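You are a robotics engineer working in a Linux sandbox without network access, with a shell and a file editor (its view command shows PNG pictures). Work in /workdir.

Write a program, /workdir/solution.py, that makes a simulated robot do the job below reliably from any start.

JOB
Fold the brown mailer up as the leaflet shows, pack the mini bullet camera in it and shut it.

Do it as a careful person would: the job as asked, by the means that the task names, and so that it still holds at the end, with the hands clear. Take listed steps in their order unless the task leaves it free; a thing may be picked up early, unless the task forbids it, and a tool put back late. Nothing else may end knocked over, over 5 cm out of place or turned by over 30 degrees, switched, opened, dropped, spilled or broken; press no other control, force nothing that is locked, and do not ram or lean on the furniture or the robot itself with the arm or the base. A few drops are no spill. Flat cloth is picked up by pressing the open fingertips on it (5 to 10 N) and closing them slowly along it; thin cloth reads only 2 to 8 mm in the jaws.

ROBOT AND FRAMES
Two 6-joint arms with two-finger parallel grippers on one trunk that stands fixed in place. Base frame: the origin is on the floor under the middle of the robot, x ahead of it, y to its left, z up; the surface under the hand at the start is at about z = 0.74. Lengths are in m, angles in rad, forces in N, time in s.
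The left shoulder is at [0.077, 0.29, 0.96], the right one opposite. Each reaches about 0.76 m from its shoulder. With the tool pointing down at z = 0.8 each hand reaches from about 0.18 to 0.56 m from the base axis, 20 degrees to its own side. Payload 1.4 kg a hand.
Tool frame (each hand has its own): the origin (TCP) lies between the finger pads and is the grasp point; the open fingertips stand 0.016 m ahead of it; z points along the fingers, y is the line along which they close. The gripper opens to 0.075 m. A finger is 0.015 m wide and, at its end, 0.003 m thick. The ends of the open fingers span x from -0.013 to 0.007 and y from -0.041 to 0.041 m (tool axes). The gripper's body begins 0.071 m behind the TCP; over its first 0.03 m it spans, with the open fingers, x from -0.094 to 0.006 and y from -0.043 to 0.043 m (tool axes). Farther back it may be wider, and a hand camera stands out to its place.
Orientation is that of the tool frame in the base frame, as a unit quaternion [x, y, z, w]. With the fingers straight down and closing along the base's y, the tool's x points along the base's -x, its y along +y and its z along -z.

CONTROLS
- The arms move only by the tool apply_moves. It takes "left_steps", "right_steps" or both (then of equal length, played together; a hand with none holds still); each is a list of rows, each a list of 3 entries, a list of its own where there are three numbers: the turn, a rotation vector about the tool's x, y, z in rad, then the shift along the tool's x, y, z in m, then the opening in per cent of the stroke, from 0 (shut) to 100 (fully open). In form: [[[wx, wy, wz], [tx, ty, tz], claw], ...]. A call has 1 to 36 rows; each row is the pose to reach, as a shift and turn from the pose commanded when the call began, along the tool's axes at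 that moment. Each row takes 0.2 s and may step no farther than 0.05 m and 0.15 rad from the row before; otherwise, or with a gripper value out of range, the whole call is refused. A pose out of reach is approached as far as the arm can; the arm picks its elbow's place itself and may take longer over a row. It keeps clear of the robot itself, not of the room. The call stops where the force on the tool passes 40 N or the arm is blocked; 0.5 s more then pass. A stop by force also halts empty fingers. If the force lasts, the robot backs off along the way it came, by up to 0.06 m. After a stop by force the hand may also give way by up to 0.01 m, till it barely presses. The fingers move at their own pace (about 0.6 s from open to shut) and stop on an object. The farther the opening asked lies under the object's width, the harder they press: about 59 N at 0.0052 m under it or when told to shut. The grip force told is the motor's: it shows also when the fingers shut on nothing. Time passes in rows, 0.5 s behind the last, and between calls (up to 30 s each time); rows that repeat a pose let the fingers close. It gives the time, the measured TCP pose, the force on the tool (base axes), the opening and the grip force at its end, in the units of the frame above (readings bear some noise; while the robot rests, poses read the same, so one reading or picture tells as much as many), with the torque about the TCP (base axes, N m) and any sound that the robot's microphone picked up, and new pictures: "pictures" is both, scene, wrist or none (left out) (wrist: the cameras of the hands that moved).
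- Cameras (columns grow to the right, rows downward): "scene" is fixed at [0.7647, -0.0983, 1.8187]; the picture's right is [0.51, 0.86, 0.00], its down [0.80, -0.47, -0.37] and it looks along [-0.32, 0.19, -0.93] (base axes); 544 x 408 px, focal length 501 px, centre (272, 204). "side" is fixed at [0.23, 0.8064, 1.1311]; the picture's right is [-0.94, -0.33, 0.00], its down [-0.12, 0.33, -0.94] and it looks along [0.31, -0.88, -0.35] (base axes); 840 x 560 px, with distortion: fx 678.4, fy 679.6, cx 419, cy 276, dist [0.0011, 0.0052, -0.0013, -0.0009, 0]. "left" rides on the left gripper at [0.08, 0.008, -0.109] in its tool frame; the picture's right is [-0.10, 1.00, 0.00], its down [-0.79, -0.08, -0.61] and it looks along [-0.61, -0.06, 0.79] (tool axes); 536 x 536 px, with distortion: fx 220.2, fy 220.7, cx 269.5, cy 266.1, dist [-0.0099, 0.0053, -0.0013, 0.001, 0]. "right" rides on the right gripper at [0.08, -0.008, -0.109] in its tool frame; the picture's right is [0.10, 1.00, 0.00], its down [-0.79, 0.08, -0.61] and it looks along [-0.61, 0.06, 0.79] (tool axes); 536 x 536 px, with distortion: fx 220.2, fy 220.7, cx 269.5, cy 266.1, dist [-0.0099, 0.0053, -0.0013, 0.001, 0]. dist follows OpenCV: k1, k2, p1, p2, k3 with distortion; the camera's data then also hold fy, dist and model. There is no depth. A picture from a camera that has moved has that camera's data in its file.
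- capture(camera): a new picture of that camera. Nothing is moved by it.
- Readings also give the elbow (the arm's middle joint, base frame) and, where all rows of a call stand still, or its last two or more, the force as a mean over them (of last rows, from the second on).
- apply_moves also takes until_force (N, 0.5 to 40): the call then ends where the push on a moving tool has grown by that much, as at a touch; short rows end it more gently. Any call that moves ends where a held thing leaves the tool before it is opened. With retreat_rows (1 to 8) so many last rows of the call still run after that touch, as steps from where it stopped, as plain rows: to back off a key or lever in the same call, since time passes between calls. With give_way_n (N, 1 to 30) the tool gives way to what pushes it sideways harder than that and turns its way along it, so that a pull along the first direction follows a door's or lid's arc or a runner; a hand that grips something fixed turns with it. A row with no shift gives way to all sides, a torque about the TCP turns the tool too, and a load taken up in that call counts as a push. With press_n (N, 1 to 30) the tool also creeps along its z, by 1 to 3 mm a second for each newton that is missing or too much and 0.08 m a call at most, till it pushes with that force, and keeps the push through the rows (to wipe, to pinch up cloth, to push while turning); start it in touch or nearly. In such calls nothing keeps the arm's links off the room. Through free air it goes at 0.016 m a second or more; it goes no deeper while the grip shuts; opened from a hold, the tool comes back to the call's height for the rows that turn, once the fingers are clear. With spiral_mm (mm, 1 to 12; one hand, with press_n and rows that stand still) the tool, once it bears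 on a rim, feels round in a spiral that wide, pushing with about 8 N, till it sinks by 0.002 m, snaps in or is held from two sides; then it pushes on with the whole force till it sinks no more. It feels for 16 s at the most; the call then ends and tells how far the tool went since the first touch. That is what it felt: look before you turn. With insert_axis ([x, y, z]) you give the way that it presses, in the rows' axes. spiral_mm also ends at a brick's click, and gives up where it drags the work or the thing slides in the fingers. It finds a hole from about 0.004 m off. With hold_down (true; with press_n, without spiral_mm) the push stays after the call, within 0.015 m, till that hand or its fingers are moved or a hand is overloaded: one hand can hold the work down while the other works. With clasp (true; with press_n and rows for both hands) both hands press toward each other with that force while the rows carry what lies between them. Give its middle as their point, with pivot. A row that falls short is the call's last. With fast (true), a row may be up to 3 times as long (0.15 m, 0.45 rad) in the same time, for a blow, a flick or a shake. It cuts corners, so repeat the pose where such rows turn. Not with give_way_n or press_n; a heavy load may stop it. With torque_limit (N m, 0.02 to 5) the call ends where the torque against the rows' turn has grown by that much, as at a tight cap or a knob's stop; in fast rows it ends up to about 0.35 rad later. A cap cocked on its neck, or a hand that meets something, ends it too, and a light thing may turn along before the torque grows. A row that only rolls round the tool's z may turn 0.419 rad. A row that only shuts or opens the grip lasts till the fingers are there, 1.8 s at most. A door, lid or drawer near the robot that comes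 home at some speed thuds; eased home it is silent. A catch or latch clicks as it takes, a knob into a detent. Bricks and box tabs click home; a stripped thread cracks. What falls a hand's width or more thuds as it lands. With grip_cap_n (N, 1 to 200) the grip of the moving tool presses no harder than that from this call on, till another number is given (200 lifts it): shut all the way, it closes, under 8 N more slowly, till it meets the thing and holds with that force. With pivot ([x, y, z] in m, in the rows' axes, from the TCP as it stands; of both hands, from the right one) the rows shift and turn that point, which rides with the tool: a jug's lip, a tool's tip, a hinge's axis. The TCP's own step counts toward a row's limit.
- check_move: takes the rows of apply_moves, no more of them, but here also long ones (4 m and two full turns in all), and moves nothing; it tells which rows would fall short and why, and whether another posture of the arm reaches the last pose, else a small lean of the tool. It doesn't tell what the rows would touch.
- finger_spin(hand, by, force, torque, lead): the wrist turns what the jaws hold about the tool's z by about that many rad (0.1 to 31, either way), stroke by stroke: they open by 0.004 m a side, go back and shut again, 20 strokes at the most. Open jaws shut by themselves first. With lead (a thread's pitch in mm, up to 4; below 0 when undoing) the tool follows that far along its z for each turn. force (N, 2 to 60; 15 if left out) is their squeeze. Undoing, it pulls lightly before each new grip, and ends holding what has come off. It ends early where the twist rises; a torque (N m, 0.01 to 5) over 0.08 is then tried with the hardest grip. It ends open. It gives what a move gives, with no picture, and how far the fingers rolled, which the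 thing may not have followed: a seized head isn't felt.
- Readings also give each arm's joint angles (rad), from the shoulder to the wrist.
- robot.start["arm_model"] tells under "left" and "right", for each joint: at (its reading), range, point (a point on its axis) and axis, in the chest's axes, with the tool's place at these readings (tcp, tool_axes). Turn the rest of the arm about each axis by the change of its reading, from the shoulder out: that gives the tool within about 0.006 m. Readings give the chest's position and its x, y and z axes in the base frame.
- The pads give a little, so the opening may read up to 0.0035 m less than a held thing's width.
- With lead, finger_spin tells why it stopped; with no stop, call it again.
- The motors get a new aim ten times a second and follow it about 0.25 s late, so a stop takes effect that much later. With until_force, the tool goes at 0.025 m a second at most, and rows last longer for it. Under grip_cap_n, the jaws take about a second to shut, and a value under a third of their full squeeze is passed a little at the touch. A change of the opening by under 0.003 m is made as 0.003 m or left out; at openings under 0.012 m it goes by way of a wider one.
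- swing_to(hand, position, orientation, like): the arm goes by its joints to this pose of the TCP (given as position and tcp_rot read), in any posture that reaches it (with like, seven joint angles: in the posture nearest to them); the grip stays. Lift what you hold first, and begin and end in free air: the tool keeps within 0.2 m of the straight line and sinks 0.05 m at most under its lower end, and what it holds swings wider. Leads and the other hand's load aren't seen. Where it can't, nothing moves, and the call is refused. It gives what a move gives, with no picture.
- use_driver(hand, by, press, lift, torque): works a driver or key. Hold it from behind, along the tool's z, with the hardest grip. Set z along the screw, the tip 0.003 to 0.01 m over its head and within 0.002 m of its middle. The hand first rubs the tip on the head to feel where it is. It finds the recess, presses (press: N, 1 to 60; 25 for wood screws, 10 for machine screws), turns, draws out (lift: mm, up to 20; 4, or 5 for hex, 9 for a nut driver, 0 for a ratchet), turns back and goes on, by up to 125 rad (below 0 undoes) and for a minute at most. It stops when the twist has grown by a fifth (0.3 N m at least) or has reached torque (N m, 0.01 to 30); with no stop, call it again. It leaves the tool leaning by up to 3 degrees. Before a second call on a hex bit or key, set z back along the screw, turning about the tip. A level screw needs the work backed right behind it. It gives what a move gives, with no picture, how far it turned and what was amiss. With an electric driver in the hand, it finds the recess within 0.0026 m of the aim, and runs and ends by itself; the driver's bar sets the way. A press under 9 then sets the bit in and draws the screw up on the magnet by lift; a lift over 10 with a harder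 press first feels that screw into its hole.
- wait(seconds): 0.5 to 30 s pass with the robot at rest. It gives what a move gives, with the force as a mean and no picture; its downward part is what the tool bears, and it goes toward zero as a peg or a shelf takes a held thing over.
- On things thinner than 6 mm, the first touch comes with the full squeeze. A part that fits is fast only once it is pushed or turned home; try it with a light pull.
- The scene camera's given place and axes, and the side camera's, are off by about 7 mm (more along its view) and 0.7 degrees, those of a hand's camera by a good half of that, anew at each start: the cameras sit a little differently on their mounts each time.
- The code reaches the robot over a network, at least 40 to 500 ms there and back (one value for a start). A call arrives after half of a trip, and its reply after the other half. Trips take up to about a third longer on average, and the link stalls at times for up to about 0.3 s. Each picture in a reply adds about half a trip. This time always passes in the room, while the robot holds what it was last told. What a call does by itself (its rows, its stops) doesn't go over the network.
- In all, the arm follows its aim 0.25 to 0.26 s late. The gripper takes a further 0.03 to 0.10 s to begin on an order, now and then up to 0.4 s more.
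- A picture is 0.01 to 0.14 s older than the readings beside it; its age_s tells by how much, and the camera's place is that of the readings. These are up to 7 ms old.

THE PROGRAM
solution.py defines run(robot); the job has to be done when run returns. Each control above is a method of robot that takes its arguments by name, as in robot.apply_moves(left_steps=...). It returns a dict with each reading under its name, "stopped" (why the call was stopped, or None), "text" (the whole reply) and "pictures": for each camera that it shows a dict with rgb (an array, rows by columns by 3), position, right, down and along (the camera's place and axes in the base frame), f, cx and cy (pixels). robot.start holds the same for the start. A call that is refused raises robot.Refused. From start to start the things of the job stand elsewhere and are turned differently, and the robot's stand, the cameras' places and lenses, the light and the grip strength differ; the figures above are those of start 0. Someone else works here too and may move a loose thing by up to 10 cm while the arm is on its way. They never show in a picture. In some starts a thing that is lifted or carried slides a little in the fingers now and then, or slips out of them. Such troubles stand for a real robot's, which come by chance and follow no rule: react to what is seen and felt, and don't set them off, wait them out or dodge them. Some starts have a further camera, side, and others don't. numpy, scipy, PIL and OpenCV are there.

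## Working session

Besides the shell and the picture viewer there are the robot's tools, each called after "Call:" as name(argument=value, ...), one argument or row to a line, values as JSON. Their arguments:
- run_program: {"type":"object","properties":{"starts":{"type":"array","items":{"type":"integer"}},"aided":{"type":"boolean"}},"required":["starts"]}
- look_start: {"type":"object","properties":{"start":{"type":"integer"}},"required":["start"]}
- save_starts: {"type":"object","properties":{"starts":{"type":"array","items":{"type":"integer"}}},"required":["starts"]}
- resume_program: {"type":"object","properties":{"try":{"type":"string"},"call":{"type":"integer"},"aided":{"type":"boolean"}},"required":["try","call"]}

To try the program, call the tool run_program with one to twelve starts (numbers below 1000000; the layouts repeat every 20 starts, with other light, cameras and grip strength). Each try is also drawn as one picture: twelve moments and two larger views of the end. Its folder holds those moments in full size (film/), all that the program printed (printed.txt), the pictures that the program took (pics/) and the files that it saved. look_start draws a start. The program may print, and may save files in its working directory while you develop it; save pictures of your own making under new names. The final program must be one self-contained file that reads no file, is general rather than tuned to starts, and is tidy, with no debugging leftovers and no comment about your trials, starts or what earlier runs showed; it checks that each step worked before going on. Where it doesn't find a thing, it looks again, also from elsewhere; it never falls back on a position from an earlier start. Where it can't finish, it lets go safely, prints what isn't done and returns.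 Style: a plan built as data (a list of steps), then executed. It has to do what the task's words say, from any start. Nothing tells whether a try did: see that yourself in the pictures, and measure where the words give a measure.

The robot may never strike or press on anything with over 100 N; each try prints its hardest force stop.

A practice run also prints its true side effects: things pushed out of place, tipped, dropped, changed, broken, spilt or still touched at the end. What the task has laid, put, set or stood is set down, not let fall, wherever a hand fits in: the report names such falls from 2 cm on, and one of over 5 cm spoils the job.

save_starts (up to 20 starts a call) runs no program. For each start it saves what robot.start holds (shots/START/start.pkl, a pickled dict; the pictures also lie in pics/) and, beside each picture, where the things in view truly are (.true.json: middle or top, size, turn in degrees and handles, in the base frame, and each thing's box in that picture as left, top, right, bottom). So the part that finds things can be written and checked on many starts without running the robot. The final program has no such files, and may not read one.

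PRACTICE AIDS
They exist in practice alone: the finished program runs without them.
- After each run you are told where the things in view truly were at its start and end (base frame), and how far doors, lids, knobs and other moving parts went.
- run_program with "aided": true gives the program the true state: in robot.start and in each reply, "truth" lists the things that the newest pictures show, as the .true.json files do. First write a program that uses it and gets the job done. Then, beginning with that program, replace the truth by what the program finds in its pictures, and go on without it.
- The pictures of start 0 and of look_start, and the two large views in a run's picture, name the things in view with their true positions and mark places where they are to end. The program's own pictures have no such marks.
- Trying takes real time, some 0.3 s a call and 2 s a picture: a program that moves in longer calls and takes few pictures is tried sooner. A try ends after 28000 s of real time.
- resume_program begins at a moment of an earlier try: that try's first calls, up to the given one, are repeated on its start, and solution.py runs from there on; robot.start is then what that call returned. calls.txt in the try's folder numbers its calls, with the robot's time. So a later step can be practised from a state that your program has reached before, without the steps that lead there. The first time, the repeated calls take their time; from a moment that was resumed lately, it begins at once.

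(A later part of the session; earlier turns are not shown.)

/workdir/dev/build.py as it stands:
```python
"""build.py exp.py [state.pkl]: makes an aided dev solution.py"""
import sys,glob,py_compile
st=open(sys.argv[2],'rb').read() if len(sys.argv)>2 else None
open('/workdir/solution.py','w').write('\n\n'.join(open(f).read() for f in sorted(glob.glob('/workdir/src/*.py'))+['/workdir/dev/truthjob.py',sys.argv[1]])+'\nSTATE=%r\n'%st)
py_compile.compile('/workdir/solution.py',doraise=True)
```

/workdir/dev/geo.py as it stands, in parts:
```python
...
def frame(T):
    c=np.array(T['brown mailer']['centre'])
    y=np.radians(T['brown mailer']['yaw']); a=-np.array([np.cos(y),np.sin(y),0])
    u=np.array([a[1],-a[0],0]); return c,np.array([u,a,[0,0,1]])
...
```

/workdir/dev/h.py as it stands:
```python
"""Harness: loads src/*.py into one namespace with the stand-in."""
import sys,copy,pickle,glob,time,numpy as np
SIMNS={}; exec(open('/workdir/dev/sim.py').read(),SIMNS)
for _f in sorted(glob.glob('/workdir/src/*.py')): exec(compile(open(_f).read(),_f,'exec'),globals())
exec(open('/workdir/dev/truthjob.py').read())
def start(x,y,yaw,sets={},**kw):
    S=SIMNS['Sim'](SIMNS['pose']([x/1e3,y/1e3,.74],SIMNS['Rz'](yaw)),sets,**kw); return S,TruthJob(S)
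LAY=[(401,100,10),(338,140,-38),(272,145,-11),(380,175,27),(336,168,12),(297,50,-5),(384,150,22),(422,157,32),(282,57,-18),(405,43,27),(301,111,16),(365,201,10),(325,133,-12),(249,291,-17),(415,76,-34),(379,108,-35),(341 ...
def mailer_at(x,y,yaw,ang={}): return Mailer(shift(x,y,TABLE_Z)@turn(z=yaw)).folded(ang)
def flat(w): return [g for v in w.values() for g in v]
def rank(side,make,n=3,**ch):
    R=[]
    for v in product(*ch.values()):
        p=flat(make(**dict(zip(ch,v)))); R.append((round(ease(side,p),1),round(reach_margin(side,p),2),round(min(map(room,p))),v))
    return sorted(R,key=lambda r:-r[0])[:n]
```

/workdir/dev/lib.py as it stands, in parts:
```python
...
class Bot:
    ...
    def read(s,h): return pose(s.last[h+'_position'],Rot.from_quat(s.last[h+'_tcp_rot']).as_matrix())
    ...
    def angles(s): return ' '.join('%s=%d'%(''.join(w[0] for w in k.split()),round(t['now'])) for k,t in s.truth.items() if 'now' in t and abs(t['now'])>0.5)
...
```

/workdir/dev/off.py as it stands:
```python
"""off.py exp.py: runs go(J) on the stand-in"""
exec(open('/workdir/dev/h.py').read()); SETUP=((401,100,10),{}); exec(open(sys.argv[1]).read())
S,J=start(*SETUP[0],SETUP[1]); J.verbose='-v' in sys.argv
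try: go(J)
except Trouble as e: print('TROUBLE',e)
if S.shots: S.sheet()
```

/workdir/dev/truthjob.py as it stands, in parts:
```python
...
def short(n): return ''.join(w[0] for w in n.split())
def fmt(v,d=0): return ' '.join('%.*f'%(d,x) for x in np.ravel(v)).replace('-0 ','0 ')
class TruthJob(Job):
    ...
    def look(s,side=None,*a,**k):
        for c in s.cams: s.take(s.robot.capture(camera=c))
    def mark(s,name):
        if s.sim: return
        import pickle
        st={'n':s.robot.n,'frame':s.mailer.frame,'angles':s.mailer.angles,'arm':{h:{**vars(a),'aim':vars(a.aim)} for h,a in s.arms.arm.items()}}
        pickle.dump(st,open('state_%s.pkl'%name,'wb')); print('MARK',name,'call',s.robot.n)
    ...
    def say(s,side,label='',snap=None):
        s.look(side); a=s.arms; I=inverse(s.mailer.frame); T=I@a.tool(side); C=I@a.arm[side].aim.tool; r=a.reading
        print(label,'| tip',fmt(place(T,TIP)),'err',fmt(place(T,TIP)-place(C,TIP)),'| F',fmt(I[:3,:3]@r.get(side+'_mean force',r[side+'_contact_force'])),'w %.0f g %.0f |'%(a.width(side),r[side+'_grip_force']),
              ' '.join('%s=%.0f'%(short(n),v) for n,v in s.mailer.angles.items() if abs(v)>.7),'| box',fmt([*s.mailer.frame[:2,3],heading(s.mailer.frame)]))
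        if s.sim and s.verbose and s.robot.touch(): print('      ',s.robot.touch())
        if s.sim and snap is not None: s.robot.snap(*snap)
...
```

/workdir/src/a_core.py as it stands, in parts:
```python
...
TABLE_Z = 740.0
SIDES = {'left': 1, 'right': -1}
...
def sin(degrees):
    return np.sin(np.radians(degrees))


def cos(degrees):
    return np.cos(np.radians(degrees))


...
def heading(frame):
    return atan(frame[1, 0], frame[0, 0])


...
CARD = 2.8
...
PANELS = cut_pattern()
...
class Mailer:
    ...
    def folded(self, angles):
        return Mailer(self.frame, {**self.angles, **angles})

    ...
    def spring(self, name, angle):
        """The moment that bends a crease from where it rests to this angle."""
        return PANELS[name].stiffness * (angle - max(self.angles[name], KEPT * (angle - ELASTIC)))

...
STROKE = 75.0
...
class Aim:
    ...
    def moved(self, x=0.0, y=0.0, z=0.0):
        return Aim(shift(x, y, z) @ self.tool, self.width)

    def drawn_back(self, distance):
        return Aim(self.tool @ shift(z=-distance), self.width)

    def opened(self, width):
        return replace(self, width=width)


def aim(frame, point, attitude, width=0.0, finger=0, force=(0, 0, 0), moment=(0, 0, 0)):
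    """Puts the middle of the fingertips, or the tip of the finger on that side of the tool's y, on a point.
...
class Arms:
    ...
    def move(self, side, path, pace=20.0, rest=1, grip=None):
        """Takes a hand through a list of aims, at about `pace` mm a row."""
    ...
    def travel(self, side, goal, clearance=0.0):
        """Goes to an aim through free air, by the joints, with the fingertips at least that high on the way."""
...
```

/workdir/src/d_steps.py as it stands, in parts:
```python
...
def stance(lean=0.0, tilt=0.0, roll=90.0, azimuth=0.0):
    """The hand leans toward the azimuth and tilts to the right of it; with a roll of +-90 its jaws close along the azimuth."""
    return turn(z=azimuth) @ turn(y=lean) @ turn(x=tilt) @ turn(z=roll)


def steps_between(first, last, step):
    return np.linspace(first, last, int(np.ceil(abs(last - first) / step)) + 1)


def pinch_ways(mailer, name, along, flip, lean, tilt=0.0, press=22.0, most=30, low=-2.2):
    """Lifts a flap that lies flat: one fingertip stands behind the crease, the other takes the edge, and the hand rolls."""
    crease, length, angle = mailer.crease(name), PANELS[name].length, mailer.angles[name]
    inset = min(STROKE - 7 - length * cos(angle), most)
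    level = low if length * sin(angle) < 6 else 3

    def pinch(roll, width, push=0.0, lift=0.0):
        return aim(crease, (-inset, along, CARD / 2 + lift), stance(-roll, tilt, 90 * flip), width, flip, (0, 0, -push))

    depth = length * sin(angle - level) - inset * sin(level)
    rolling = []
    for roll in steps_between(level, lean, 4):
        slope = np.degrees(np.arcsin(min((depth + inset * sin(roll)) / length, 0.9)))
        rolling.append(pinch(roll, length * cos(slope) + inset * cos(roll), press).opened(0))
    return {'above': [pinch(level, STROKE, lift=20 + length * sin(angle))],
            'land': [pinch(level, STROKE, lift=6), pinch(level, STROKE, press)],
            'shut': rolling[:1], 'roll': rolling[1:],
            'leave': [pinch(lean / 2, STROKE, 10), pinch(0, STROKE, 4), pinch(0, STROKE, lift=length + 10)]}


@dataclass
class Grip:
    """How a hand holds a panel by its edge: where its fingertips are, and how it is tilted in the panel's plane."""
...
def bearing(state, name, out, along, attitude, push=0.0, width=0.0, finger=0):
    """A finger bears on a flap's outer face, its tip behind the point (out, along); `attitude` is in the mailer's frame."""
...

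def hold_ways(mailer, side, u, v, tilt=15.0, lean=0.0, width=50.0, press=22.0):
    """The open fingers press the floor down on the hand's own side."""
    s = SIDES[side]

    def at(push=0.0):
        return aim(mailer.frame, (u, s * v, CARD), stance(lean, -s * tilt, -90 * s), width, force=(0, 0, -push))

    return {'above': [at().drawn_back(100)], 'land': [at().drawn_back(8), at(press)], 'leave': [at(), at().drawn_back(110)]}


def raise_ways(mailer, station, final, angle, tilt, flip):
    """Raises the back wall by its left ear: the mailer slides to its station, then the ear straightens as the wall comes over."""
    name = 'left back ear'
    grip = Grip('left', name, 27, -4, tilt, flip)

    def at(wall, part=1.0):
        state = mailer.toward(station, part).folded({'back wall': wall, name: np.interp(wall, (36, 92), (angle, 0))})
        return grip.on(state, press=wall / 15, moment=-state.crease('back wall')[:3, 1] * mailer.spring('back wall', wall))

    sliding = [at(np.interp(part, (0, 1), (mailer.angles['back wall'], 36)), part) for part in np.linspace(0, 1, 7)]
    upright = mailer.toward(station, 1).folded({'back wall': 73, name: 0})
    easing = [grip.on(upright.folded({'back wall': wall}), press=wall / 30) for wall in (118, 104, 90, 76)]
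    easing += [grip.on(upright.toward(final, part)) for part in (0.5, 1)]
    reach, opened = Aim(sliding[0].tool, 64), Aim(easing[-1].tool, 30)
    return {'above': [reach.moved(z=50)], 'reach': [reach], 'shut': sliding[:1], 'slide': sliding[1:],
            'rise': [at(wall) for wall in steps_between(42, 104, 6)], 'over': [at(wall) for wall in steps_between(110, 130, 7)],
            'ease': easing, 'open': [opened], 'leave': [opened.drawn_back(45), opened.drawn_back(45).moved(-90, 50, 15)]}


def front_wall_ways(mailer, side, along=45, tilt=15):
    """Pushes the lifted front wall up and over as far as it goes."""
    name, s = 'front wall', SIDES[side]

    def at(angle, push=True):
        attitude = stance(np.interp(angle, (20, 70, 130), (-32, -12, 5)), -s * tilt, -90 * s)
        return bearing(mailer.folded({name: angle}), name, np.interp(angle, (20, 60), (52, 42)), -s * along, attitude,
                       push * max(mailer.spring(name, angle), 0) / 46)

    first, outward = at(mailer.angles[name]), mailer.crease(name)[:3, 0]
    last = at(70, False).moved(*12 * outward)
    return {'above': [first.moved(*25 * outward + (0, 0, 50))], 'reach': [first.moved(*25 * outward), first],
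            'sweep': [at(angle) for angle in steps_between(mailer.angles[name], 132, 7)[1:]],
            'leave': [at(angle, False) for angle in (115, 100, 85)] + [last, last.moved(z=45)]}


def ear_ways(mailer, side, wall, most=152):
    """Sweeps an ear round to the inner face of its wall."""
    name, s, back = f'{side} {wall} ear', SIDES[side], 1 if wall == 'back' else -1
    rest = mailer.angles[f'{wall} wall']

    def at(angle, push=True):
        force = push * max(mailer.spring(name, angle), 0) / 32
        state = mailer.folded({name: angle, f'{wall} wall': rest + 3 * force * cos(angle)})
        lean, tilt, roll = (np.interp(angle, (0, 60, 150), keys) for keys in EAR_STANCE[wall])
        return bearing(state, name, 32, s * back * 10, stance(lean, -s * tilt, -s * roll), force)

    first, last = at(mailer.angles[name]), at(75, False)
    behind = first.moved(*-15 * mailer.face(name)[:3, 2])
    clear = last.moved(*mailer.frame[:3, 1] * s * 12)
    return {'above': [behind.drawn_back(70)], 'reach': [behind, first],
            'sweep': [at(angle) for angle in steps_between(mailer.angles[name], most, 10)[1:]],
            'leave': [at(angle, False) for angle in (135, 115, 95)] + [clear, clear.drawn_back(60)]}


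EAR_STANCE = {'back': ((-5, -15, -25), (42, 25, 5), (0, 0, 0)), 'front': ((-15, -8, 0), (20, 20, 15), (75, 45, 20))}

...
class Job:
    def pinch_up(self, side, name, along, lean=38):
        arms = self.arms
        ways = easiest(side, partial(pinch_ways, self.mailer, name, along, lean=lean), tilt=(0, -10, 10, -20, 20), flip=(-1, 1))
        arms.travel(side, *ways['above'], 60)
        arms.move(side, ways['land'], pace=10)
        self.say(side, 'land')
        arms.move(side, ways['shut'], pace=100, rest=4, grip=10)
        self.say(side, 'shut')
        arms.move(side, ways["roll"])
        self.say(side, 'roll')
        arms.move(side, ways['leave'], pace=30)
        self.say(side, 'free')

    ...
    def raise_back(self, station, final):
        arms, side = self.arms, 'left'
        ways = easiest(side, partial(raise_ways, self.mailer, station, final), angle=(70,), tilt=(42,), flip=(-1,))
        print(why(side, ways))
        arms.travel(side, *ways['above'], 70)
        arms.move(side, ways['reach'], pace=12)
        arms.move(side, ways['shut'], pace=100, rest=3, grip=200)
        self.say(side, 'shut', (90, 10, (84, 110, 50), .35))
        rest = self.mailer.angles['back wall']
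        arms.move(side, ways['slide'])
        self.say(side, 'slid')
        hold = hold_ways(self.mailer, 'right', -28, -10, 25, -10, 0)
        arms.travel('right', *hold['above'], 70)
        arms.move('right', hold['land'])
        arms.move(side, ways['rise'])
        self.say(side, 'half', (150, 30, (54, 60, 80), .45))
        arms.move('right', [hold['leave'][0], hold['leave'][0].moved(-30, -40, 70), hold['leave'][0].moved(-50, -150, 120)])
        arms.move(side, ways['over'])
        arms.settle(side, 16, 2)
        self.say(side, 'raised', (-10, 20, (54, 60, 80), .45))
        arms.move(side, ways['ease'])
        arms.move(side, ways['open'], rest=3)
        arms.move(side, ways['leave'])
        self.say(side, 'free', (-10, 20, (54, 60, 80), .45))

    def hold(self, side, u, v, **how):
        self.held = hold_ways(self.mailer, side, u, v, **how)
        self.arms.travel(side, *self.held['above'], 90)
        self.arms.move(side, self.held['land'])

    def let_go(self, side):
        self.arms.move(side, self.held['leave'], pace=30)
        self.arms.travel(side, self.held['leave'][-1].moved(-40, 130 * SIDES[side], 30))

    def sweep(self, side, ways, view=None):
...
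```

```bash
cd /workdir; cat > dev/mc.py <<'E'
"""mc.py exp.py [n]: runs go(J) on the stand-in under perception errors; prints result(J)"""
import io,contextlib,multiprocessing as mp,sys,os
os.environ['OMP_NUM_THREADS']=os.environ['OPENBLAS_NUM_THREADS']='1'
exec(open('/workdir/dev/h.py').read()); ERR=4; CASES=[{}]
def result(J): return ' '.join('%s=%.0f'%(short(n),v) for n,v in J.mailer.angles.items() if abs(v)>3)
exec(open(sys.argv[1]).read())
def one(a):
    case,i=a; globals().update(case); r=np.random.default_rng(i); e=r.uniform(-1,1,3)*[ERR,ERR,ERR/2]*(i>0)
    S,J=start(*SETUP[0],SETUP[1],err=SIMNS['pose'](np.r_[e[:2],0]/1e3,SIMNS['Rz'](r.uniform(-1.5,1.5)*(i>0))),mu=r.uniform(.7,1.2) if i else 1); J.verbose=False
    global TABLE_Z; TABLE_Z=740+e[2]; J.look()
    o=io.StringIO(); t=''
    with contextlib.redirect_stdout(o):
        try: go(J)
        except Trouble as x: t=' TROUBLE %s'%x
    J.look(); hits={w for l in o.getvalue().split('\n') if '!!' in l for w in [l[10:]]}
    return '%s e=%s | %s%s %s'%(case or '',fmt(e),result(J),t,' HIT '+max(hits,key=len) if hits else '')
with mp.Pool(2) as p:
    for l in p.imap(one,[(c,i) for c in CASES for i in range(int(sys.argv[2]) if len(sys.argv)>2 else 4)]): print(l,flush=True)
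E
python - <<'E'
s=open('/workdir/src/d_steps.py').read()
s=s.replace("def front_wall_ways(mailer, side, along=45, tilt=15)","def front_wall_ways(mailer, side, along=52, tilt=24)")
s=s.replace("""        force = push * max(mailer.spring(name, angle), 0) / 32
        state = mailer.folded({name: angle, f'{wall} wall': rest + 3 * force * cos(angle)})""","""        force = push * max(mailer.spring(name, angle), 0) / 30
        state = mailer.folded({name: angle, f'{wall} wall': rest + GIVE * force * cos(angle)})""")
s=s.replace("bearing(state, name, 32, s * back * 10,","bearing(state, name, OUT, s * back * LOW,")
s=s.replace("'front': ((-15, -8, 0), (20, 20, 15), (75, 45, 20))}","'front': ((-15, -10, 0), (20, 32, 25), (90, 90, 90))}\nGIVE, OUT, LOW = 2, 36, 14")
open('/workdir/src/d_steps.py','w').write(s)
E
cat > dev/x5.py <<'E'
def go(J):
    J.look()
    J.hold('right',20,66,tilt=18)
    for w in('front','back'):
        J.sweep('left',ear_ways(J.mailer,'left',w),(150,50,(0,40,50),.4))
SETUP=((412,0,0),{'front wall':72,'back wall':72})
CASES=[dict(GIVE=2),dict(GIVE=0),dict(GIVE=4)]
E
time python dev/mc.py dev/x5.py 4
```

```text
{'GIVE': 2} e=0 0 -0 | fw=66 bw=62 lfe=80 lbe=78 llw=59  HIT left body/left lid wing
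{'GIVE': 2} e=0 4 -1 | fw=67 bw=61 lfe=89 lbe=79 
{'GIVE': 2} e=-2 -2 1 | fw=64 bw=63 lfe=83 lbe=82 llw=59  HIT left body/left lid wing
{'GIVE': 2} e=-3 -2 1 | fw=62 bw=64 lfe=84 lbe=65 llw=57  HIT left body/left lid wing
{'GIVE': 0} e=0 0 -0 | fw=68 bw=63 lfe=87 lbe=78 llw=59  HIT left body/left lid wing
{'GIVE': 0} e=0 4 -1 | fw=69 bw=61 lfe=85 lbe=79 
{'GIVE': 0} e=-2 -2 1 | fw=67 bw=63 lfe=85 lbe=63 llw=57  HIT left body/left lid wing
{'GIVE': 0} e=-3 -2 1 | fw=67 bw=64 lfe=82 lbe=78 llw=58  HIT left body/left lid wing
{'GIVE': 4} e=0 0 -0 | fw=64 bw=61 lfe=77 lbe=79 llw=61  HIT left body/left lid wing
{'GIVE': 4} e=0 4 -1 | fw=66 bw=61 lfe=92 lbe=80 
{'GIVE': 4} e=-2 -2 1 | fw=63 bw=62 lfe=79 lbe=80 llw=59  HIT left body/left lid wing
{'GIVE': 4} e=-3 -2 1 | fw=64 bw=62 lfe=63 lbe=78 llw=59  HIT left body/left lid wing
real	0m47.947s
user	1m28.849s
sys	0m0.230s
```

```bash
cd /workdir; python - <<'E'
s=open('/workdir/src/d_steps.py').read()
s=s.replace("mailer.folded({name: angle, f'{wall} wall': rest + GIVE * force * cos(angle)})","mailer.folded({name: angle})").replace("    rest = mailer.angles[f'{wall} wall']\n","")
s=s.replace("bearing(state, name, OUT, s * back * LOW,","bearing(state, name, 36, s * back * 14,").replace("\nGIVE, OUT, LOW = 2, 36, 14","")
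s=s.replace("'back': ((-5, -15, -25), (42, 25, 5), (0, 0, 0))","'back': ((-12, -28, -28), (42, 36, 5), (0, 0, 0))").replace("most=152","most=157")
open('/workdir/src/d_steps.py','w').write(s)
E
sed -i '/^CASES/d' dev/x5.py; python dev/mc.py dev/x5.py 6
cat > dev/x4.py <<'E'
def go(J):
    J.look()
    if J.sim: J.mailer.angles['left back ear']=33
    J.raise_back((355,30,0),(412,10,0))
    J.mark('back')
    J.pinch_up('left','front wall',-45,34)
    J.hold('right',20,66,tilt=20)
    J.look()
    J.sweep('left',front_wall_ways(J.mailer,'left'),(90,15,(0,0,70),.4))
    J.mark('front')
    for w in('front','back'):
        J.sweep('left',ear_ways(J.mailer,'left',w),(150,50,(0,40,50),.4))
    J.arms.travel('left',J.arms.arm['left'].aim.moved(-40,130,30))
    J.let_go('right'); J.mark('leftears')
SETUP=((389,66,43),{'left back ear':33})
E
python dev/mc.py dev/x4.py 2
```

```text
 e=0 0 -0 | fw=68 bw=59 lfe=88 lbe=86 
 e=0 4 -1 | fw=68 bw=59 lfe=89 lbe=83 
 e=-2 -2 1 | fw=67 bw=60 lfe=88 lbe=86 
 e=-3 -2 1 | fw=67 bw=60 lfe=84 lbe=84 
 e=4 0 2 | fw=67 bw=57 lfe=90 lbe=69 
 e=2 2 0 | fw=68 bw=58 lfe=86 lbe=85 
 e=0 0 -0 | fw=20 bw=51 lfe=88 lbe=83  HIT left motor/platform
 e=0 4 -1 | fw=13 bw=57 lbe=83 
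```

```bash
cd /workdir; python dev/off.py dev/x4.py -v | cut -c1-230 | sed -n 8,28p
```

```text
raised | tip 46 140 31 err 8 6 4 | F -1 6 18 w 4 g 59 | bw=117 l=1 lfe=8 lbe=-11 low=9 row=-1 | box 331 19 -8
       lbe>low @55 110 5 F-12.5 3.5 -19.4; lbe>lfA @45 137 43 F70.2 0.1 17.5; lbe>lfB @43 134 37 F-70.5 4.2 -5.1
free | tip -1 227 77 err 0 0 0 | F 8 0 -1 w 30 g 0 | bw=60 l=-1 lbe=6 | box 415 -15 5
land | tip -85 48 2 err -3 3 0 | F 0 0 25 w 75 g 0 | bw=60 l=-1 lbe=6 | box 415 -15 5
       f>lfA @-47 41 3 F-0.4 0.5 23.7
shut | tip -80 48 2 err -2 3 0 | F -6 6 24 w 64 g 10 | fw=1 bw=60 l=-1 lbe=6 | box 414 -15 5
       f>lfA @-47 41 3 F9.4 0.4 22.5; fw>lfB @-112 41 1 F-9.9 -0.1 -0.2
roll | tip -72 48 22 err -1 3 1 | F -21 17 23 w 61 g 10 | fw=42 bw=60 l=-1 lbe=6 | box 415 -15 5
       f>lfA @-45 41 3 F14 1 14.2; fw>lfB @-98 41 39 F-14.6 -0.1 7.9
free | tip -83 44 73 err 0 -1 2 | F 0 2 -2 w 75 g 0 | fw=15 bw=60 l=-1 lbe=6 | box 417 -15 5
   !! HIT ?/right body
   !! HIT left motor/platform
reach | tip -108 51 6 err 0 -1 0 | F -4 4 5 w -1 g 10 | fw=16 bw=60 l=-1 lbe=6 | box 417 -15 5
       f>rfB @42 -78 3 F-3.1 -0.1 24.5; fw>lfA @-110 63 16 F-0.2 0.1 0
swept | tip -70 40 36 err 1 0 -0 | F 6 -2 -1 w -1 g 10 | fw=20 bw=60 l=-1 lbe=6 | box 445 -18 -10
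       f>rfA @-14 -82 3 F1.7 0 24.4
free | tip -125 25 85 err 1 -1 1 | F 1 1 -3 w -1 g 10 | fw=20 bw=60 l=-1 lbe=6 | box 445 -18 -10
       f>rfA @-14 -82 3 F1.6 0.2 24.3; f>rfB @38 -70 3 F0 -0.2 0.2
reach | tip -101 131 4 err -9 5 -2 | F -4 0 -1 w -1 g 10 | fw=21 bw=60 l=-1 lfe=2 lbe=6 | box 445 -18 -10
       f>rfA @-14 -82 3 F0.8 1.5 20.1; f>rfB @38 -70 3 F0.2 -2.2 6.4; lfe>lfA @-102 122 19 F-1.4 0.8 0.4
swept | tip -76 63 18 err -11 4 -4 | F -8 6 5 w -1 g 10 | fw=6 bw=60 l=-1 lfe=156 lbe=6 | box 447 -19 -10
```

```bash
cd /workdir; python - <<'E'
s=open('/workdir/src/d_steps.py').read()
a=s.index('def pinch_ways'); b=s.index('@dataclass\nclass Grip')
s=s[:a]+'''def pinch_ways(mailer, name, along, flip, lean, tilt=0.0, press=22.0):
    """Bends a flap up with one hand: one fingertip stands behind the crease, the other takes the edge, and the hand rolls.

    The edge of a low flap sticks to the finger; that of a steep one slides along it till the flap lies against it.
    """
    crease, length, angle = mailer.crease(name), PANELS[name].length, mailer.angles[name]
    inset = min(STROKE - 7 - length * cos(angle), 28)
    level = -2.2 if length * sin(angle) < 6 else 2

    def pinch(roll, width, push=0.0, lift=0.0):
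        return aim(crease, (-inset, along, CARD / 2 + lift), stance(-roll, tilt, 90 * flip), width, flip, (0, 0, -push))

    depth = length * sin(angle - level) - inset * sin(level)
    rolling = []
    for roll in steps_between(level, lean, 4):
        slope = np.degrees(np.arcsin(min((depth + inset * sin(roll)) / length, 1)))
        if angle > STEEP:
            slope = np.interp(roll, (level, lean), (angle - level, 88))
        width = length * cos(slope) + inset * cos(roll) + CARD * sin(slope)
        rolling.append(pinch(roll, width, press).opened(width - 8 if angle > STEEP else 0))
    return {'above': [pinch(level, STROKE, lift=20 + length * sin(angle))],
            'land': [pinch(level, STROKE, lift=6), pinch(level, STROKE, press)],
            'shut': rolling[:1], 'roll': rolling[1:],
            'leave': [pinch(lean / 2, STROKE, 14), pinch(0, STROKE, 4), pinch(0, STROKE, lift=length + 10)]}


'''+s[b:]
s=s.replace("BLADE =","STEEP = 37.0        # a flap that stands higher than this can be pinched right over\nBLADE =",1)
a=s.index('def front_wall_ways'); b=s.index('def ear_ways')
s=s[:a]+s[b:]
s=s.replace("arms.move(side, ways['shut'], pace=100, rest=4, grip=10)","arms.move(side, ways['shut'], pace=100, rest=4, grip=15 if self.mailer.angles[name] > STEEP else 10)")
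s=s.replace("""        arms.travel(side, *ways['above'], 60)
        arms.move(side, ways['land'], pace=10)
        self.say(side, 'land')
""","""        arms.travel(side, *ways['above'], 60)
        arms.move(side, ways['land'], pace=10)
""").replace("""        self.say(side, 'shut')
        arms.move(side, ways["roll"])
        self.say(side, 'roll')
        arms.move(side, ways['leave'], pace=30)
        self.say(side, 'free')""","""        arms.move(side, ways["roll"])
        self.say(side, 'roll', (90, 5, (0, 0, 50), .35))
        arms.move(side, ways['leave'], pace=30)
        self.look()""")
open('/workdir/src/d_steps.py','w').write(s)
E
cat > dev/x5.py <<'E'
def go(J):
    J.look(); J.log=[]
    while J.mailer.angles['front wall']<62 and len(J.log)<6:
        J.pinch_up('left','front wall',-30,44); J.log.append(J.mailer.angles['front wall'])
def result(J): return fmt(J.log)
SETUP=((340,70,43),{'left back ear':33})
E
python dev/off.py dev/x5.py -v | cut -c1-200; python dev/mc.py dev/x5.py 6
```

```text
roll | tip -45 29 5 err 24 -1 -20 | F 2 7 20 w -1 g 10 | fw=20 lbe=33 | box 341 71 43
       f>lfA @-44 22 3 F4.4 1 17.3
roll | tip -74 30 25 err 0 -2 0 | F -5 8 25 w 54 g 10 | fw=54 lbe=33 | box 350 76 43
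       fw>lfA @-55 23 5 F13.5 -2.9 11; fw>lfB @-89 36 48 F-14.1 3.3 11.2
roll | tip -73 32 24 err -3 1 -0 | F -6 7 24 w 53 g 10 | fw=60 lbe=33 | box 360 83 43
       f>lfA @-52 25 3 F-0.1 0.1 2.8; fw>lfA @-54 25 5 F11.9 0.1 6.5; fw>lfB @-84 29 51 F-13.1 0.2 12.5
roll | tip -72 33 23 err -5 1 1 | F -7 7 24 w 51 g 10 | fw=68 lbe=33 | box 370 90 43
       f>lfA @-52 26 3 F-0.6 0.3 3.6; fw>lfA @-54 26 5 F10.3 0.2 3.9; fw>lfB @-77 27 55 F-11.9 -0.3 14.2
roll | tip -71 33 23 err -7 1 2 | F -8 7 24 w 50 g 10 | fw=72 lbe=33 | box 381 98 43
       f>lfA @-52 26 3 F-0.9 0.1 3.9; fw>lfA @-54 26 5 F9.6 0.2 2.7; fw>lfB @-73 26 56 F-11 -0.1 15.3
roll | tip -69 33 23 err -21 1 13 | F -11 8 27 w 48 g 15 | fw=80 lbe=33 | box 390 104 43
       fw>lfA @-53 26 5 F5.7 -4.1 -0.4; fw>lfB @-66 25 58 F-11.3 5.2 24.5
 e=0 0 -0 | 20 27 32 36 39 40 
 e=0 4 -1 | 15 17 19 21 21 22 
 e=-2 -2 1 | 19 24 27 28 29 29 
 e=-3 -2 1 | 9 10 11 11 10 12 
 e=4 0 2 | 22 28 30 32 32 32 
 e=2 2 0 | 11 13 15 13 15 15 
```

```bash
cd /workdir; python - <<'E'
s=open('/workdir/src/d_steps.py').read()
a=s.index('def pinch_ways'); b=s.index('@dataclass\nclass Grip')
s=s[:a]+'''def pinch_ways(mailer, name, along, flip, lean, tilt=0.0, press=23.0):
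    """Bends a flap up with one hand: one fingertip stands behind the crease, the other takes the edge, and the hand rolls."""
    crease, length, angle = mailer.crease(name), PANELS[name].length, mailer.angles[name]
    inset = min(STROKE - 7 - length * cos(angle), 28)
    level = -2.2 if length * sin(angle) < 6 else 2

    def pinch(roll, width, push=0.0, lift=0.0):
        return aim(crease, (-inset, along, CARD / 2 + lift), stance(-roll, tilt, 90 * flip), width, flip, (0, 0, -push))

    depth = length * sin(angle - level) - inset * sin(level)
    rolling = []
    for roll in steps_between(level, lean, 4):
        slope = np.degrees(np.arcsin(min((depth + inset * sin(roll)) / length, 0.8)))
        rolling.append(pinch(roll, length * cos(slope) + inset * cos(roll), press).opened(0))
    return {'above': [pinch(level, STROKE, lift=20 + length * sin(angle))],
            'land': [pinch(level, STROKE, lift=6), pinch(level, STROKE, press)],
            'shut': rolling[:1], 'roll': rolling[1:],
            'leave': [pinch(lean / 2, STROKE, 14), pinch(0, STROKE, 4), pinch(0, STROKE, lift=length + 10)]}


'''+s[b:]
s=s.replace("STEEP = 37.0        # a flap that stands higher than this can be pinched right over\n","")
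s=s.replace("grip=15 if self.mailer.angles[name] > STEEP else 10","grip=CAP").replace("BLADE =","CAP = 9\nBLADE =",1)
a=s.index('def hold_ways'); b=s.index('def raise_ways')
s=s[:a]+'''def hold_ways(mailer, side, u, v, tilt=30.0, lean=0.0, press=25.0):
    """The shut fingers press the floor down, from the hand's own side."""
    s = SIDES[side]

    def at(push=0.0):
        return aim(mailer.frame, (u, s * v, CARD), stance(lean, -s * tilt, -90 * s), force=(0, 0, -push))

    return {'above': [at().moved(z=70).drawn_back(20)], 'land': [at().moved(z=8), at(press)], 'leave': [at(), at().moved(z=70).drawn_back(30)]}


'''+s[b:]
s=s.replace("hold_ways(self.mailer, 'right', -28, -10, 25, -10, 0)","hold_ways(self.mailer, 'right', -28, -10, 25, -10, 20)")
s=s.replace("def ear_ways",'''def front_wall_ways(mailer, side, along=48, tilt=22):
    """Pushes the lifted front wall up and over as far as it goes."""
    name, s = 'front wall', SIDES[side]

    def at(angle, push=True):
        attitude = stance(np.interp(angle, (30, 70, 130), (-30, -12, 0)), -s * tilt, -90 * s)
        return bearing(mailer.folded({name: angle}), name, np.interp(angle, (25, 60), (47, 42)), -s * along, attitude,
                       push * max(mailer.spring(name, angle), 0) / 46)

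    first, outward = at(mailer.angles[name]), mailer.crease(name)[:3, 0]
    last = at(70, False).moved(*12 * outward)
    return {'above': [first.moved(*12 * outward + (0, 0, 40))], 'reach': [first.moved(*12 * outward), first.moved(*3 * outward)],
            'sweep': [at(angle) for angle in steps_between(mailer.angles[name], 132, 7)[1:]],
            'leave': [at(angle, False) for angle in (115, 100, 85)] + [last, last.moved(z=45)]}


def ear_ways''')
s=s.replace("self.held['leave'][-1].moved(-40, 130 * SIDES[side], 30)","self.held['leave'][-1].moved(-20, 130 * SIDES[side], 50)")
open('/workdir/src/d_steps.py','w').write(s)
E
cat > dev/x5.py <<'E'
def go(J):
    J.look(); J.log=[]
    while J.mailer.angles['front wall']<23 and len(J.log)<4:
        J.pinch_up('left','front wall',-40,35); J.log.append(J.mailer.angles['front wall'])
    J.arms.travel('left',J.arms.arm['left'].aim.moved(0,100,30))
    J.hold('right',15,40)
    J.look()
    J.sweep('left',front_wall_ways(J.mailer,'left'),(90,15,(0,0,70),.4))
def result(J): return fmt(J.log)+' | '+fmt([J.mailer.angles['front wall'],J.mailer.angles['back wall'],*J.mailer.frame[:2,3],heading(J.mailer.frame)])
SETUP=((415,0,-8),{'back wall':72})
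E
python dev/mc.py dev/x5.py 8
```

```text
 e=0 0 -0 | 15 23 29 | 70 71 429 -2 -10 
 e=0 4 -1 | 15 19 22 24 | 70 71 441 0 -8 
 e=-2 -2 1 | 15 22 27 | 69 71 426 -3 -12 
 e=-3 -2 1 | 10 12 14 15 | 69 71 429 -4 -9 
 e=4 0 2 | 17 25 | 69 71 429 0 -13 
 e=2 2 0 | 13 17 19 19 | 70 71 446 1 -13 
 e=0 -1 -1 | 16 24 | 71 71 419 -1 -10 
 e=1 3 1 | 15 19 22 22 | 70 71 444 0 -13 
```

```bash
cd /workdir; cat > dev/x4.py <<'E'
def go(J):
    J.look()
    if J.sim: J.mailer.angles['left back ear']=33
    J.raise_back((355,30,0),(410,10,-2))
    J.mark('back')
    for i in range(2): J.pinch_up('left','front wall',-40,35); print(J.mailer.angles['front wall'])
    J.arms.travel('left',J.arms.arm['left'].aim.moved(0,100,30))
    J.hold('right',15,40)
    J.look()
    J.sweep('left',front_wall_ways(J.mailer,'left'),(90,15,(0,0,70),.4))
    J.mark('front')
    for w in('front','back'):
        J.sweep('left',ear_ways(J.mailer,'left',w),(150,50,(0,40,50),.4))
    J.arms.travel('left',J.arms.arm['left'].aim.moved(-40,130,30))
    J.let_go('right'); J.mark('leftears')
SETUP=((389,66,43),{'left back ear':33})
E
python dev/mc.py dev/x4.py 2; python dev/build.py dev/x4.py runs/025_start0/state_dragged.pkl
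```

```text
 e=0 0 -0 | fw=65 bw=50 lfe=91 lbe=85 
 e=0 4 -1 | fw=66 bw=58 lfe=90 lbe=83 
```

Call:
resume_program(
  try="025_start0",
  call=19,
  aided=true,
)

```text
start 0: the program ran to its end; ended at 108 s after 39 calls; force stops 0; side effects: mailer is still touched; picture: runs/027_start0/film.png
truly, at the start (base frame, m): brown mailer middle [0.401, 0.1, 0.741], turned -80.0 degrees; mini bullet camera middle [0.537, -0.235, 0.761], turned 145.0 degrees; brown mailer inside top [0.405, 0.101, 0.743], turned -80.0 degrees; brown mailer front wall middle [0.319, 0.086, 0.741], turned to 0.0 degrees (shut 90.0, open 0.0); brown mailer left front ear middle [0.301, 0.199, 0.741], turned to -0.0 degrees (shut 90.0, open 0.0); brown mailer left outer wall middle [0.38, 0.221, 0.741], turned to -0.0 degrees (shut 90.0, open 0.0); brown mailer right front ear middle [0.339, -0.025, 0.741], turned to -0.0 degrees (shut 90.0, open 0.0); brown mailer left wall top middle [0.375, 0.253, 0.741], turned to 0.0 degrees (shut 90.0, open 0.0); brown mailer back wall middle [0.483, 0.114, 0.741], turned to -0.0 degrees (shut 90.0, open 0.0); brown mailer left inner wall middle [0.369, 0.284, 0.741], turned to 0.0 degrees (shut 90.0, open 0.0); brown mailer right outer wall middle [0.421, -0.02, 0.741], turned to -0.0 degrees (shut 90.0, open 0.0); brown mailer left back ear middle [0.462, 0.226, 0.741], turned to 0.0 degrees (shut 90.0, open 0.0); brown mailer right wall top middle [0.427, -0.052, 0.741], turned to 0.0 degrees (shut 90.0, open 0.0); brown mailer right back ear middle [0.5, 0.002, 0.741], turned to 0.0 degrees (shut 90.0, open 0.0); brown mailer right inner wall middle [0.432, -0.084, 0.741], turned to 0.0 degrees (shut 90.0, open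 0.0); brown mailer lid middle [0.563, 0.128, 0.741], turned to -0.0 degrees (shut 90.0, open 0.0)
truly, at the end (base frame, m): brown mailer middle [0.38, 0.025, 0.741], turned -105.0 degrees; mini bullet camera middle [0.537, -0.235, 0.761], turned 145.0 degrees; brown mailer inside top [0.384, 0.024, 0.743], turned -105.0 degrees; brown mailer right outer wall middle [0.349, -0.093, 0.742], turned to 0.1 degrees (shut 90.0, open 0.0); brown mailer right back ear middle [0.417, -0.102, 0.765], turned to 0.3 degrees (shut 90.0, open 0.0); brown mailer back wall middle [0.446, 0.008, 0.767], turned to 59.3 degrees (shut 90.0, open 0.0); brown mailer right wall top middle [0.34, -0.124, 0.742], turned to -0.1 degrees (shut 90.0, open 0.0); brown mailer left front ear middle [0.33, 0.156, 0.742], turned to 1.2 degrees (shut 90.0, open 0.0); brown mailer front wall middle [0.3, 0.046, 0.742], turned to 0.0 degrees (shut 90.0, open 0.0); brown mailer right front ear middle [0.272, -0.064, 0.742], turned to 0.1 degrees (shut 90.0, open 0.0); brown mailer right inner wall middle [0.332, -0.155, 0.742], turned to -0.0 degrees (shut 90.0, open 0.0); brown mailer right lid wing middle [0.462, -0.103, 0.836], turned to 0.2 degrees (shut 90.0, open 0.0); brown mailer lid middle [0.488, -0.003, 0.836], turned to -1.3 degrees (shut 90.0, open 0.0); brown mailer left outer wall middle [0.411, 0.144, 0.742], turned to 0.2 degrees (shut 90.0, open 0.0); brown mailer left wall top middle [0.419, 0.175, 0.742], turned to 0.5 degrees (shut 90.0, open 0.0); brown mailer left back ear middle [0.469, 0.118, 0.769], turned to 15.5 degrees (shut 90.0, open 0.0)
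truly, parts that move: brown mailer front wall turns from 90 (shut) to 0 (open) degrees: 0 at the start, 0 to 0 on the way, 0 at the end; brown mailer left front ear turns from 90 (shut) to 0 (open) degrees: -0 at the start, -0 to 2 on the way, 1.2 at the end; brown mailer left outer wall turns from 90 (shut) to 0 (open) degrees: -0 at the start, -0.4 to 2.8 on the way, 0.2 at the end; brown mailer right front ear turns from 90 (shut) to 0 (open) degrees: -0 at the start, -0 to 0.1 on the way, 0.1 at the end; brown mailer left wall top turns from 90 (shut) to 0 (open) degrees: 0 at the start, -0.1 to 0.5 on the way, 0.5 at the end; brown mailer back wall turns from 90 (shut) to 0 (open) degrees: -0 at the start, -0 to 130.1 on the way, 59.3 at the end; brown mailer left inner wall turns from 90 (shut) to 0 (open) degrees: 0 at the start, -0.1 to 0.3 on the way, 0.3 at the end; brown mailer right outer wall turns from 90 (shut) to 0 (open) degrees: -0 at the start, -0 to 0.2 on the way, 0.1 at the end
above[0] j4+ 0.29 r66 | reach[0] j4+ 0.40 r16 | shut[0] j4+ 0.40 r16 | slide[0] j4+ 0.39 r32 | rise[9] j6- 0.66 r25 | over[3] j3+ 0.29 r10 | ease[5] j4+ 0.42 r18 | open[0] j4+ 0.42 r24 | leave[0] j4+ 0.21 r53
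shut | tip 87 101 34 err 0 -7 7 | F 0 0 3 w 2 g 58 | lbe=67 | box 400 60 45
slid | tip 65 101 44 err -8 -2 3 | F 4 0 4 w 2 g 60 | bw=35 lbe=68 | box 354 23 3
half | tip 52 125 27 err -2 4 -7 | F 1 0 4 w 2 g 59 | bw=104 l=-9 lbe=-2 llw=-20 | box 354 23 3
raised | tip 33 127 22 err -4 0 -5 | F 1 2 2 w 2 g 58 | bw=130 l=-9 llw=-19 | box 348 21 -1
free | tip -40 181 76 err -1 -1 -1 | F 2 2 -0 w 30 g 0 | bw=130 l=-9 lfe=1 lbe=16 llw=-8 | box 388 22 -15
MARK back call 39
roll | tip -54 43 1 err 12 3 -21 | F 2 0 17 w 4 g 0 | bw=60 l=-1 lfe=1 lbe=16 llw=-8 | box 383 24 -15
-0.0
roll | tip -60 45 2 err 9 6 -19 | F -2 1 15 w 10 g 0 | bw=59 l=-1 lfe=1 lbe=16 llw=-8 | box 381 25 -15
0.0
TROUBLE the left arm was stopped: t: 108.4
left_position: [0.2759, 0.1156, 0.8085]
left_tcp_rot: [0.778, 0.557, 0.001, 0.291]
left_contact_force: [0.9, 0.8, 2.5]
left_ft_torque: [0.05, 0.1, 0.01]
left_width: 0.0002
left_grip_force: 0.0
left_joint angles: [0.794, -0.023, 0.0, 2.759, -0.182, 1.487, -1.082]
left_elbow: [0.0702, 0.2901, 1.224]
left hand out of reach, approached as far as the arm can: row 24 (row 24: the arm would meet the robot's body; short by 0.015 m and 0.052 rad)
right_position: [0.3688, -0.0387, 0.7502]
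right_tcp_rot: [-0.576, 0.788, 0.147, 0.164]
right_contact_force: [-1.6, -0.7, 27
```

View /workdir/runs/027_start0/film.png

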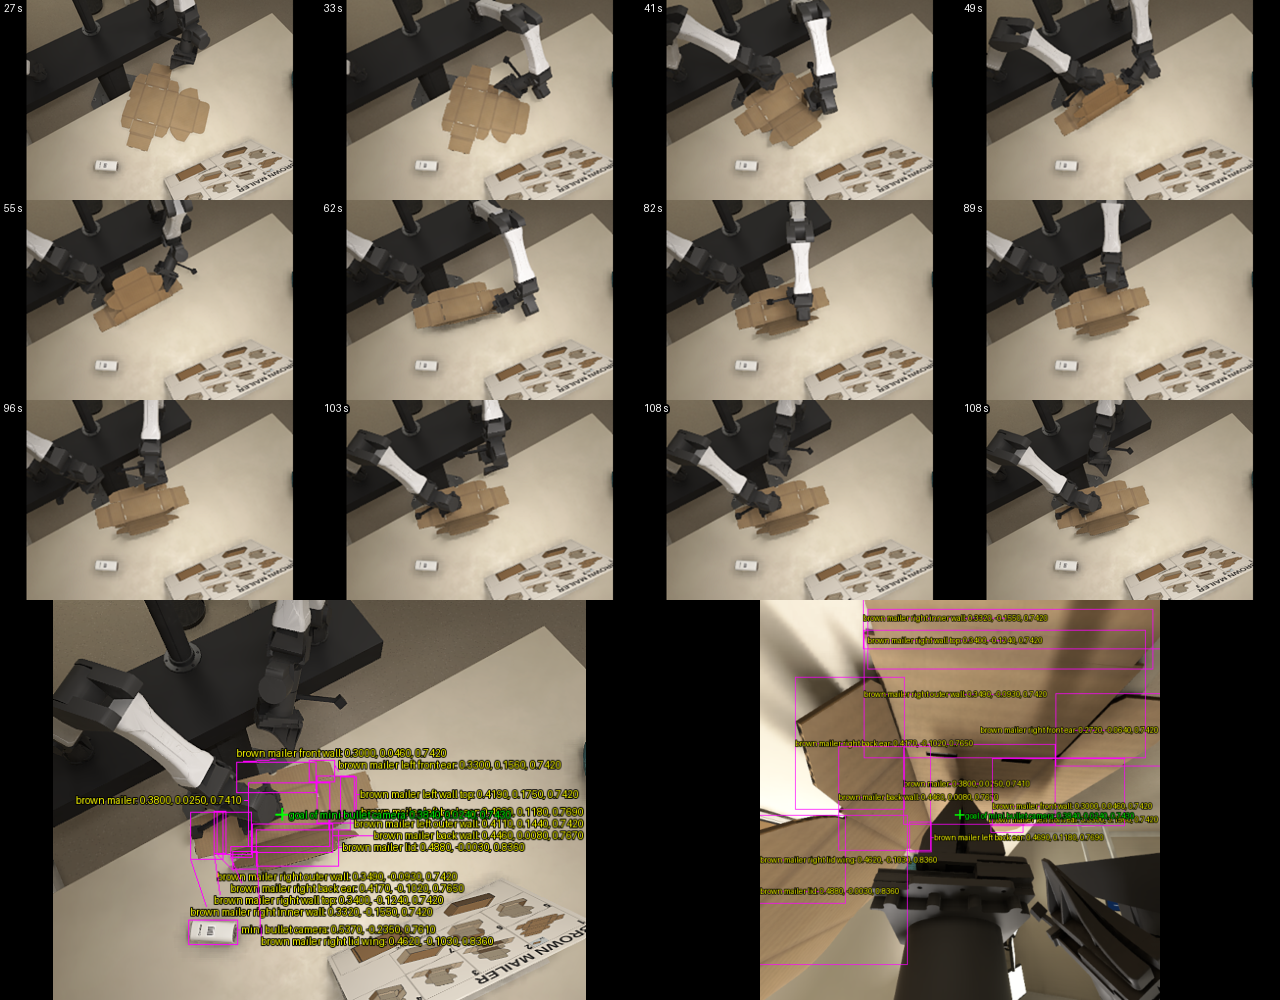

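```bash
cd /workdir; ls runs/027_start0 runs/027_start0/pics | head -50; cat runs/027_start0/calls.txt | cut -c1-150 | tail -42; cat dev/crop.py
```

```text
runs/027_start0:
calls.txt
film
film.png
pics
printed.txt
solution.py
state_back.pkl

runs/027_start0/pics:
025_side.json
025_side.png
026_side.json
026_side.png
031_side.json
031_side.png
033_side.json
033_side.png
039_side.json
039_side.png
045_side.json
045_side.png
050_side.json
050_side.png
057_side.json
057_side.png
059_side.json
059_side.png
065_side.json
065_side.png
068_side.json
068_side.png
073_side.json
073_side.png
17 23.6 s capture
18 26.6 s apply_moves
19 26.7 s capture
20 26.9 s capture
21 29.7 s apply_moves
22 31.5 s apply_moves
23 33.3 s apply_moves
24 33.5 s capture
25 36.8 s apply_moves
26 36.9 s capture
27 40.6 s apply_moves
28 43.5 s apply_moves
29 48.7 s apply_moves
30 48.8 s capture
31 53.2 s apply_moves
32 55.4 s apply_moves
33 56.6 s apply_moves
34 57.9 s apply_moves
35 58.0 s capture
36 62.1 s apply_moves
37 63.8 s apply_moves
38 66.4 s apply_moves
39 66.5 s capture
40 73.7 s apply_moves
41 76.2 s apply_moves
42 77.8 s apply_moves
43 81.5 s apply_moves
44 81.7 s capture
45 84.4 s apply_moves
46 84.5 s capture
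47 86.2 s apply_moves
48 88.7 s apply_moves
49 90.5 s apply_moves
50 93.4 s apply_moves
51 93.5 s capture
52 96.2 s apply_moves
53 96.3 s capture
54 97.8 s apply_moves
55 99.7 s apply_moves
56 102.7 s apply_moves
57 102.8 s capture
58 108.4 s apply_moves
"""crop.py run cam x y z half zoom idx... : crops pictures round a base point (mm)"""
import sys,json,glob,numpy as np,cv2
run,cam=sys.argv[1:3]; P=np.array(sys.argv[3:6],float)/1e3; half=int(sys.argv[6]); zoom=float(sys.argv[7]); cols=int(sys.argv[8])
F=sorted(glob.glob(f'/workdir/runs/{run}_*/pics/*_{cam}.png')); idx=[int(i) for i in sys.argv[9:]] or range(len(F)); O=[]
for i in idx:
    j=json.load(open(F[i][:-4]+'.json')); d=P-j['position']; z=d@j['along']; u=j['cx']+j['f']*(d@j['right'])/z; v=j['cy']+j['f']*(d@j['down'])/z
    im=cv2.warpAffine(cv2.imread(F[i]),np.array([[zoom,0,(half-u)*zoom],[0,zoom,(half*.8-v)*zoom]]),(int(2*half*zoom),int(1.6*half*zoom)),flags=cv2.INTER_CUBIC)
    im=(255*(im/255.)**.75).astype('u1'); cv2.putText(im,F[i][-12:-4],(3,12),0,.4,(0,255,255)); O.append(im)
O+=[O[0]*0]*(-len(O)%min(cols,len(O))); cv2.imwrite('/workdir/dev/m.png',np.vstack([np.hstack(O[i:i+cols]) for i in range(0,len(O),cols)]))
```

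```bash
cd /workdir; python dev/crop.py 027 side 340 50 790 120 1.5 3 4 5 6 7 8 9
```

```text
(no output)
```

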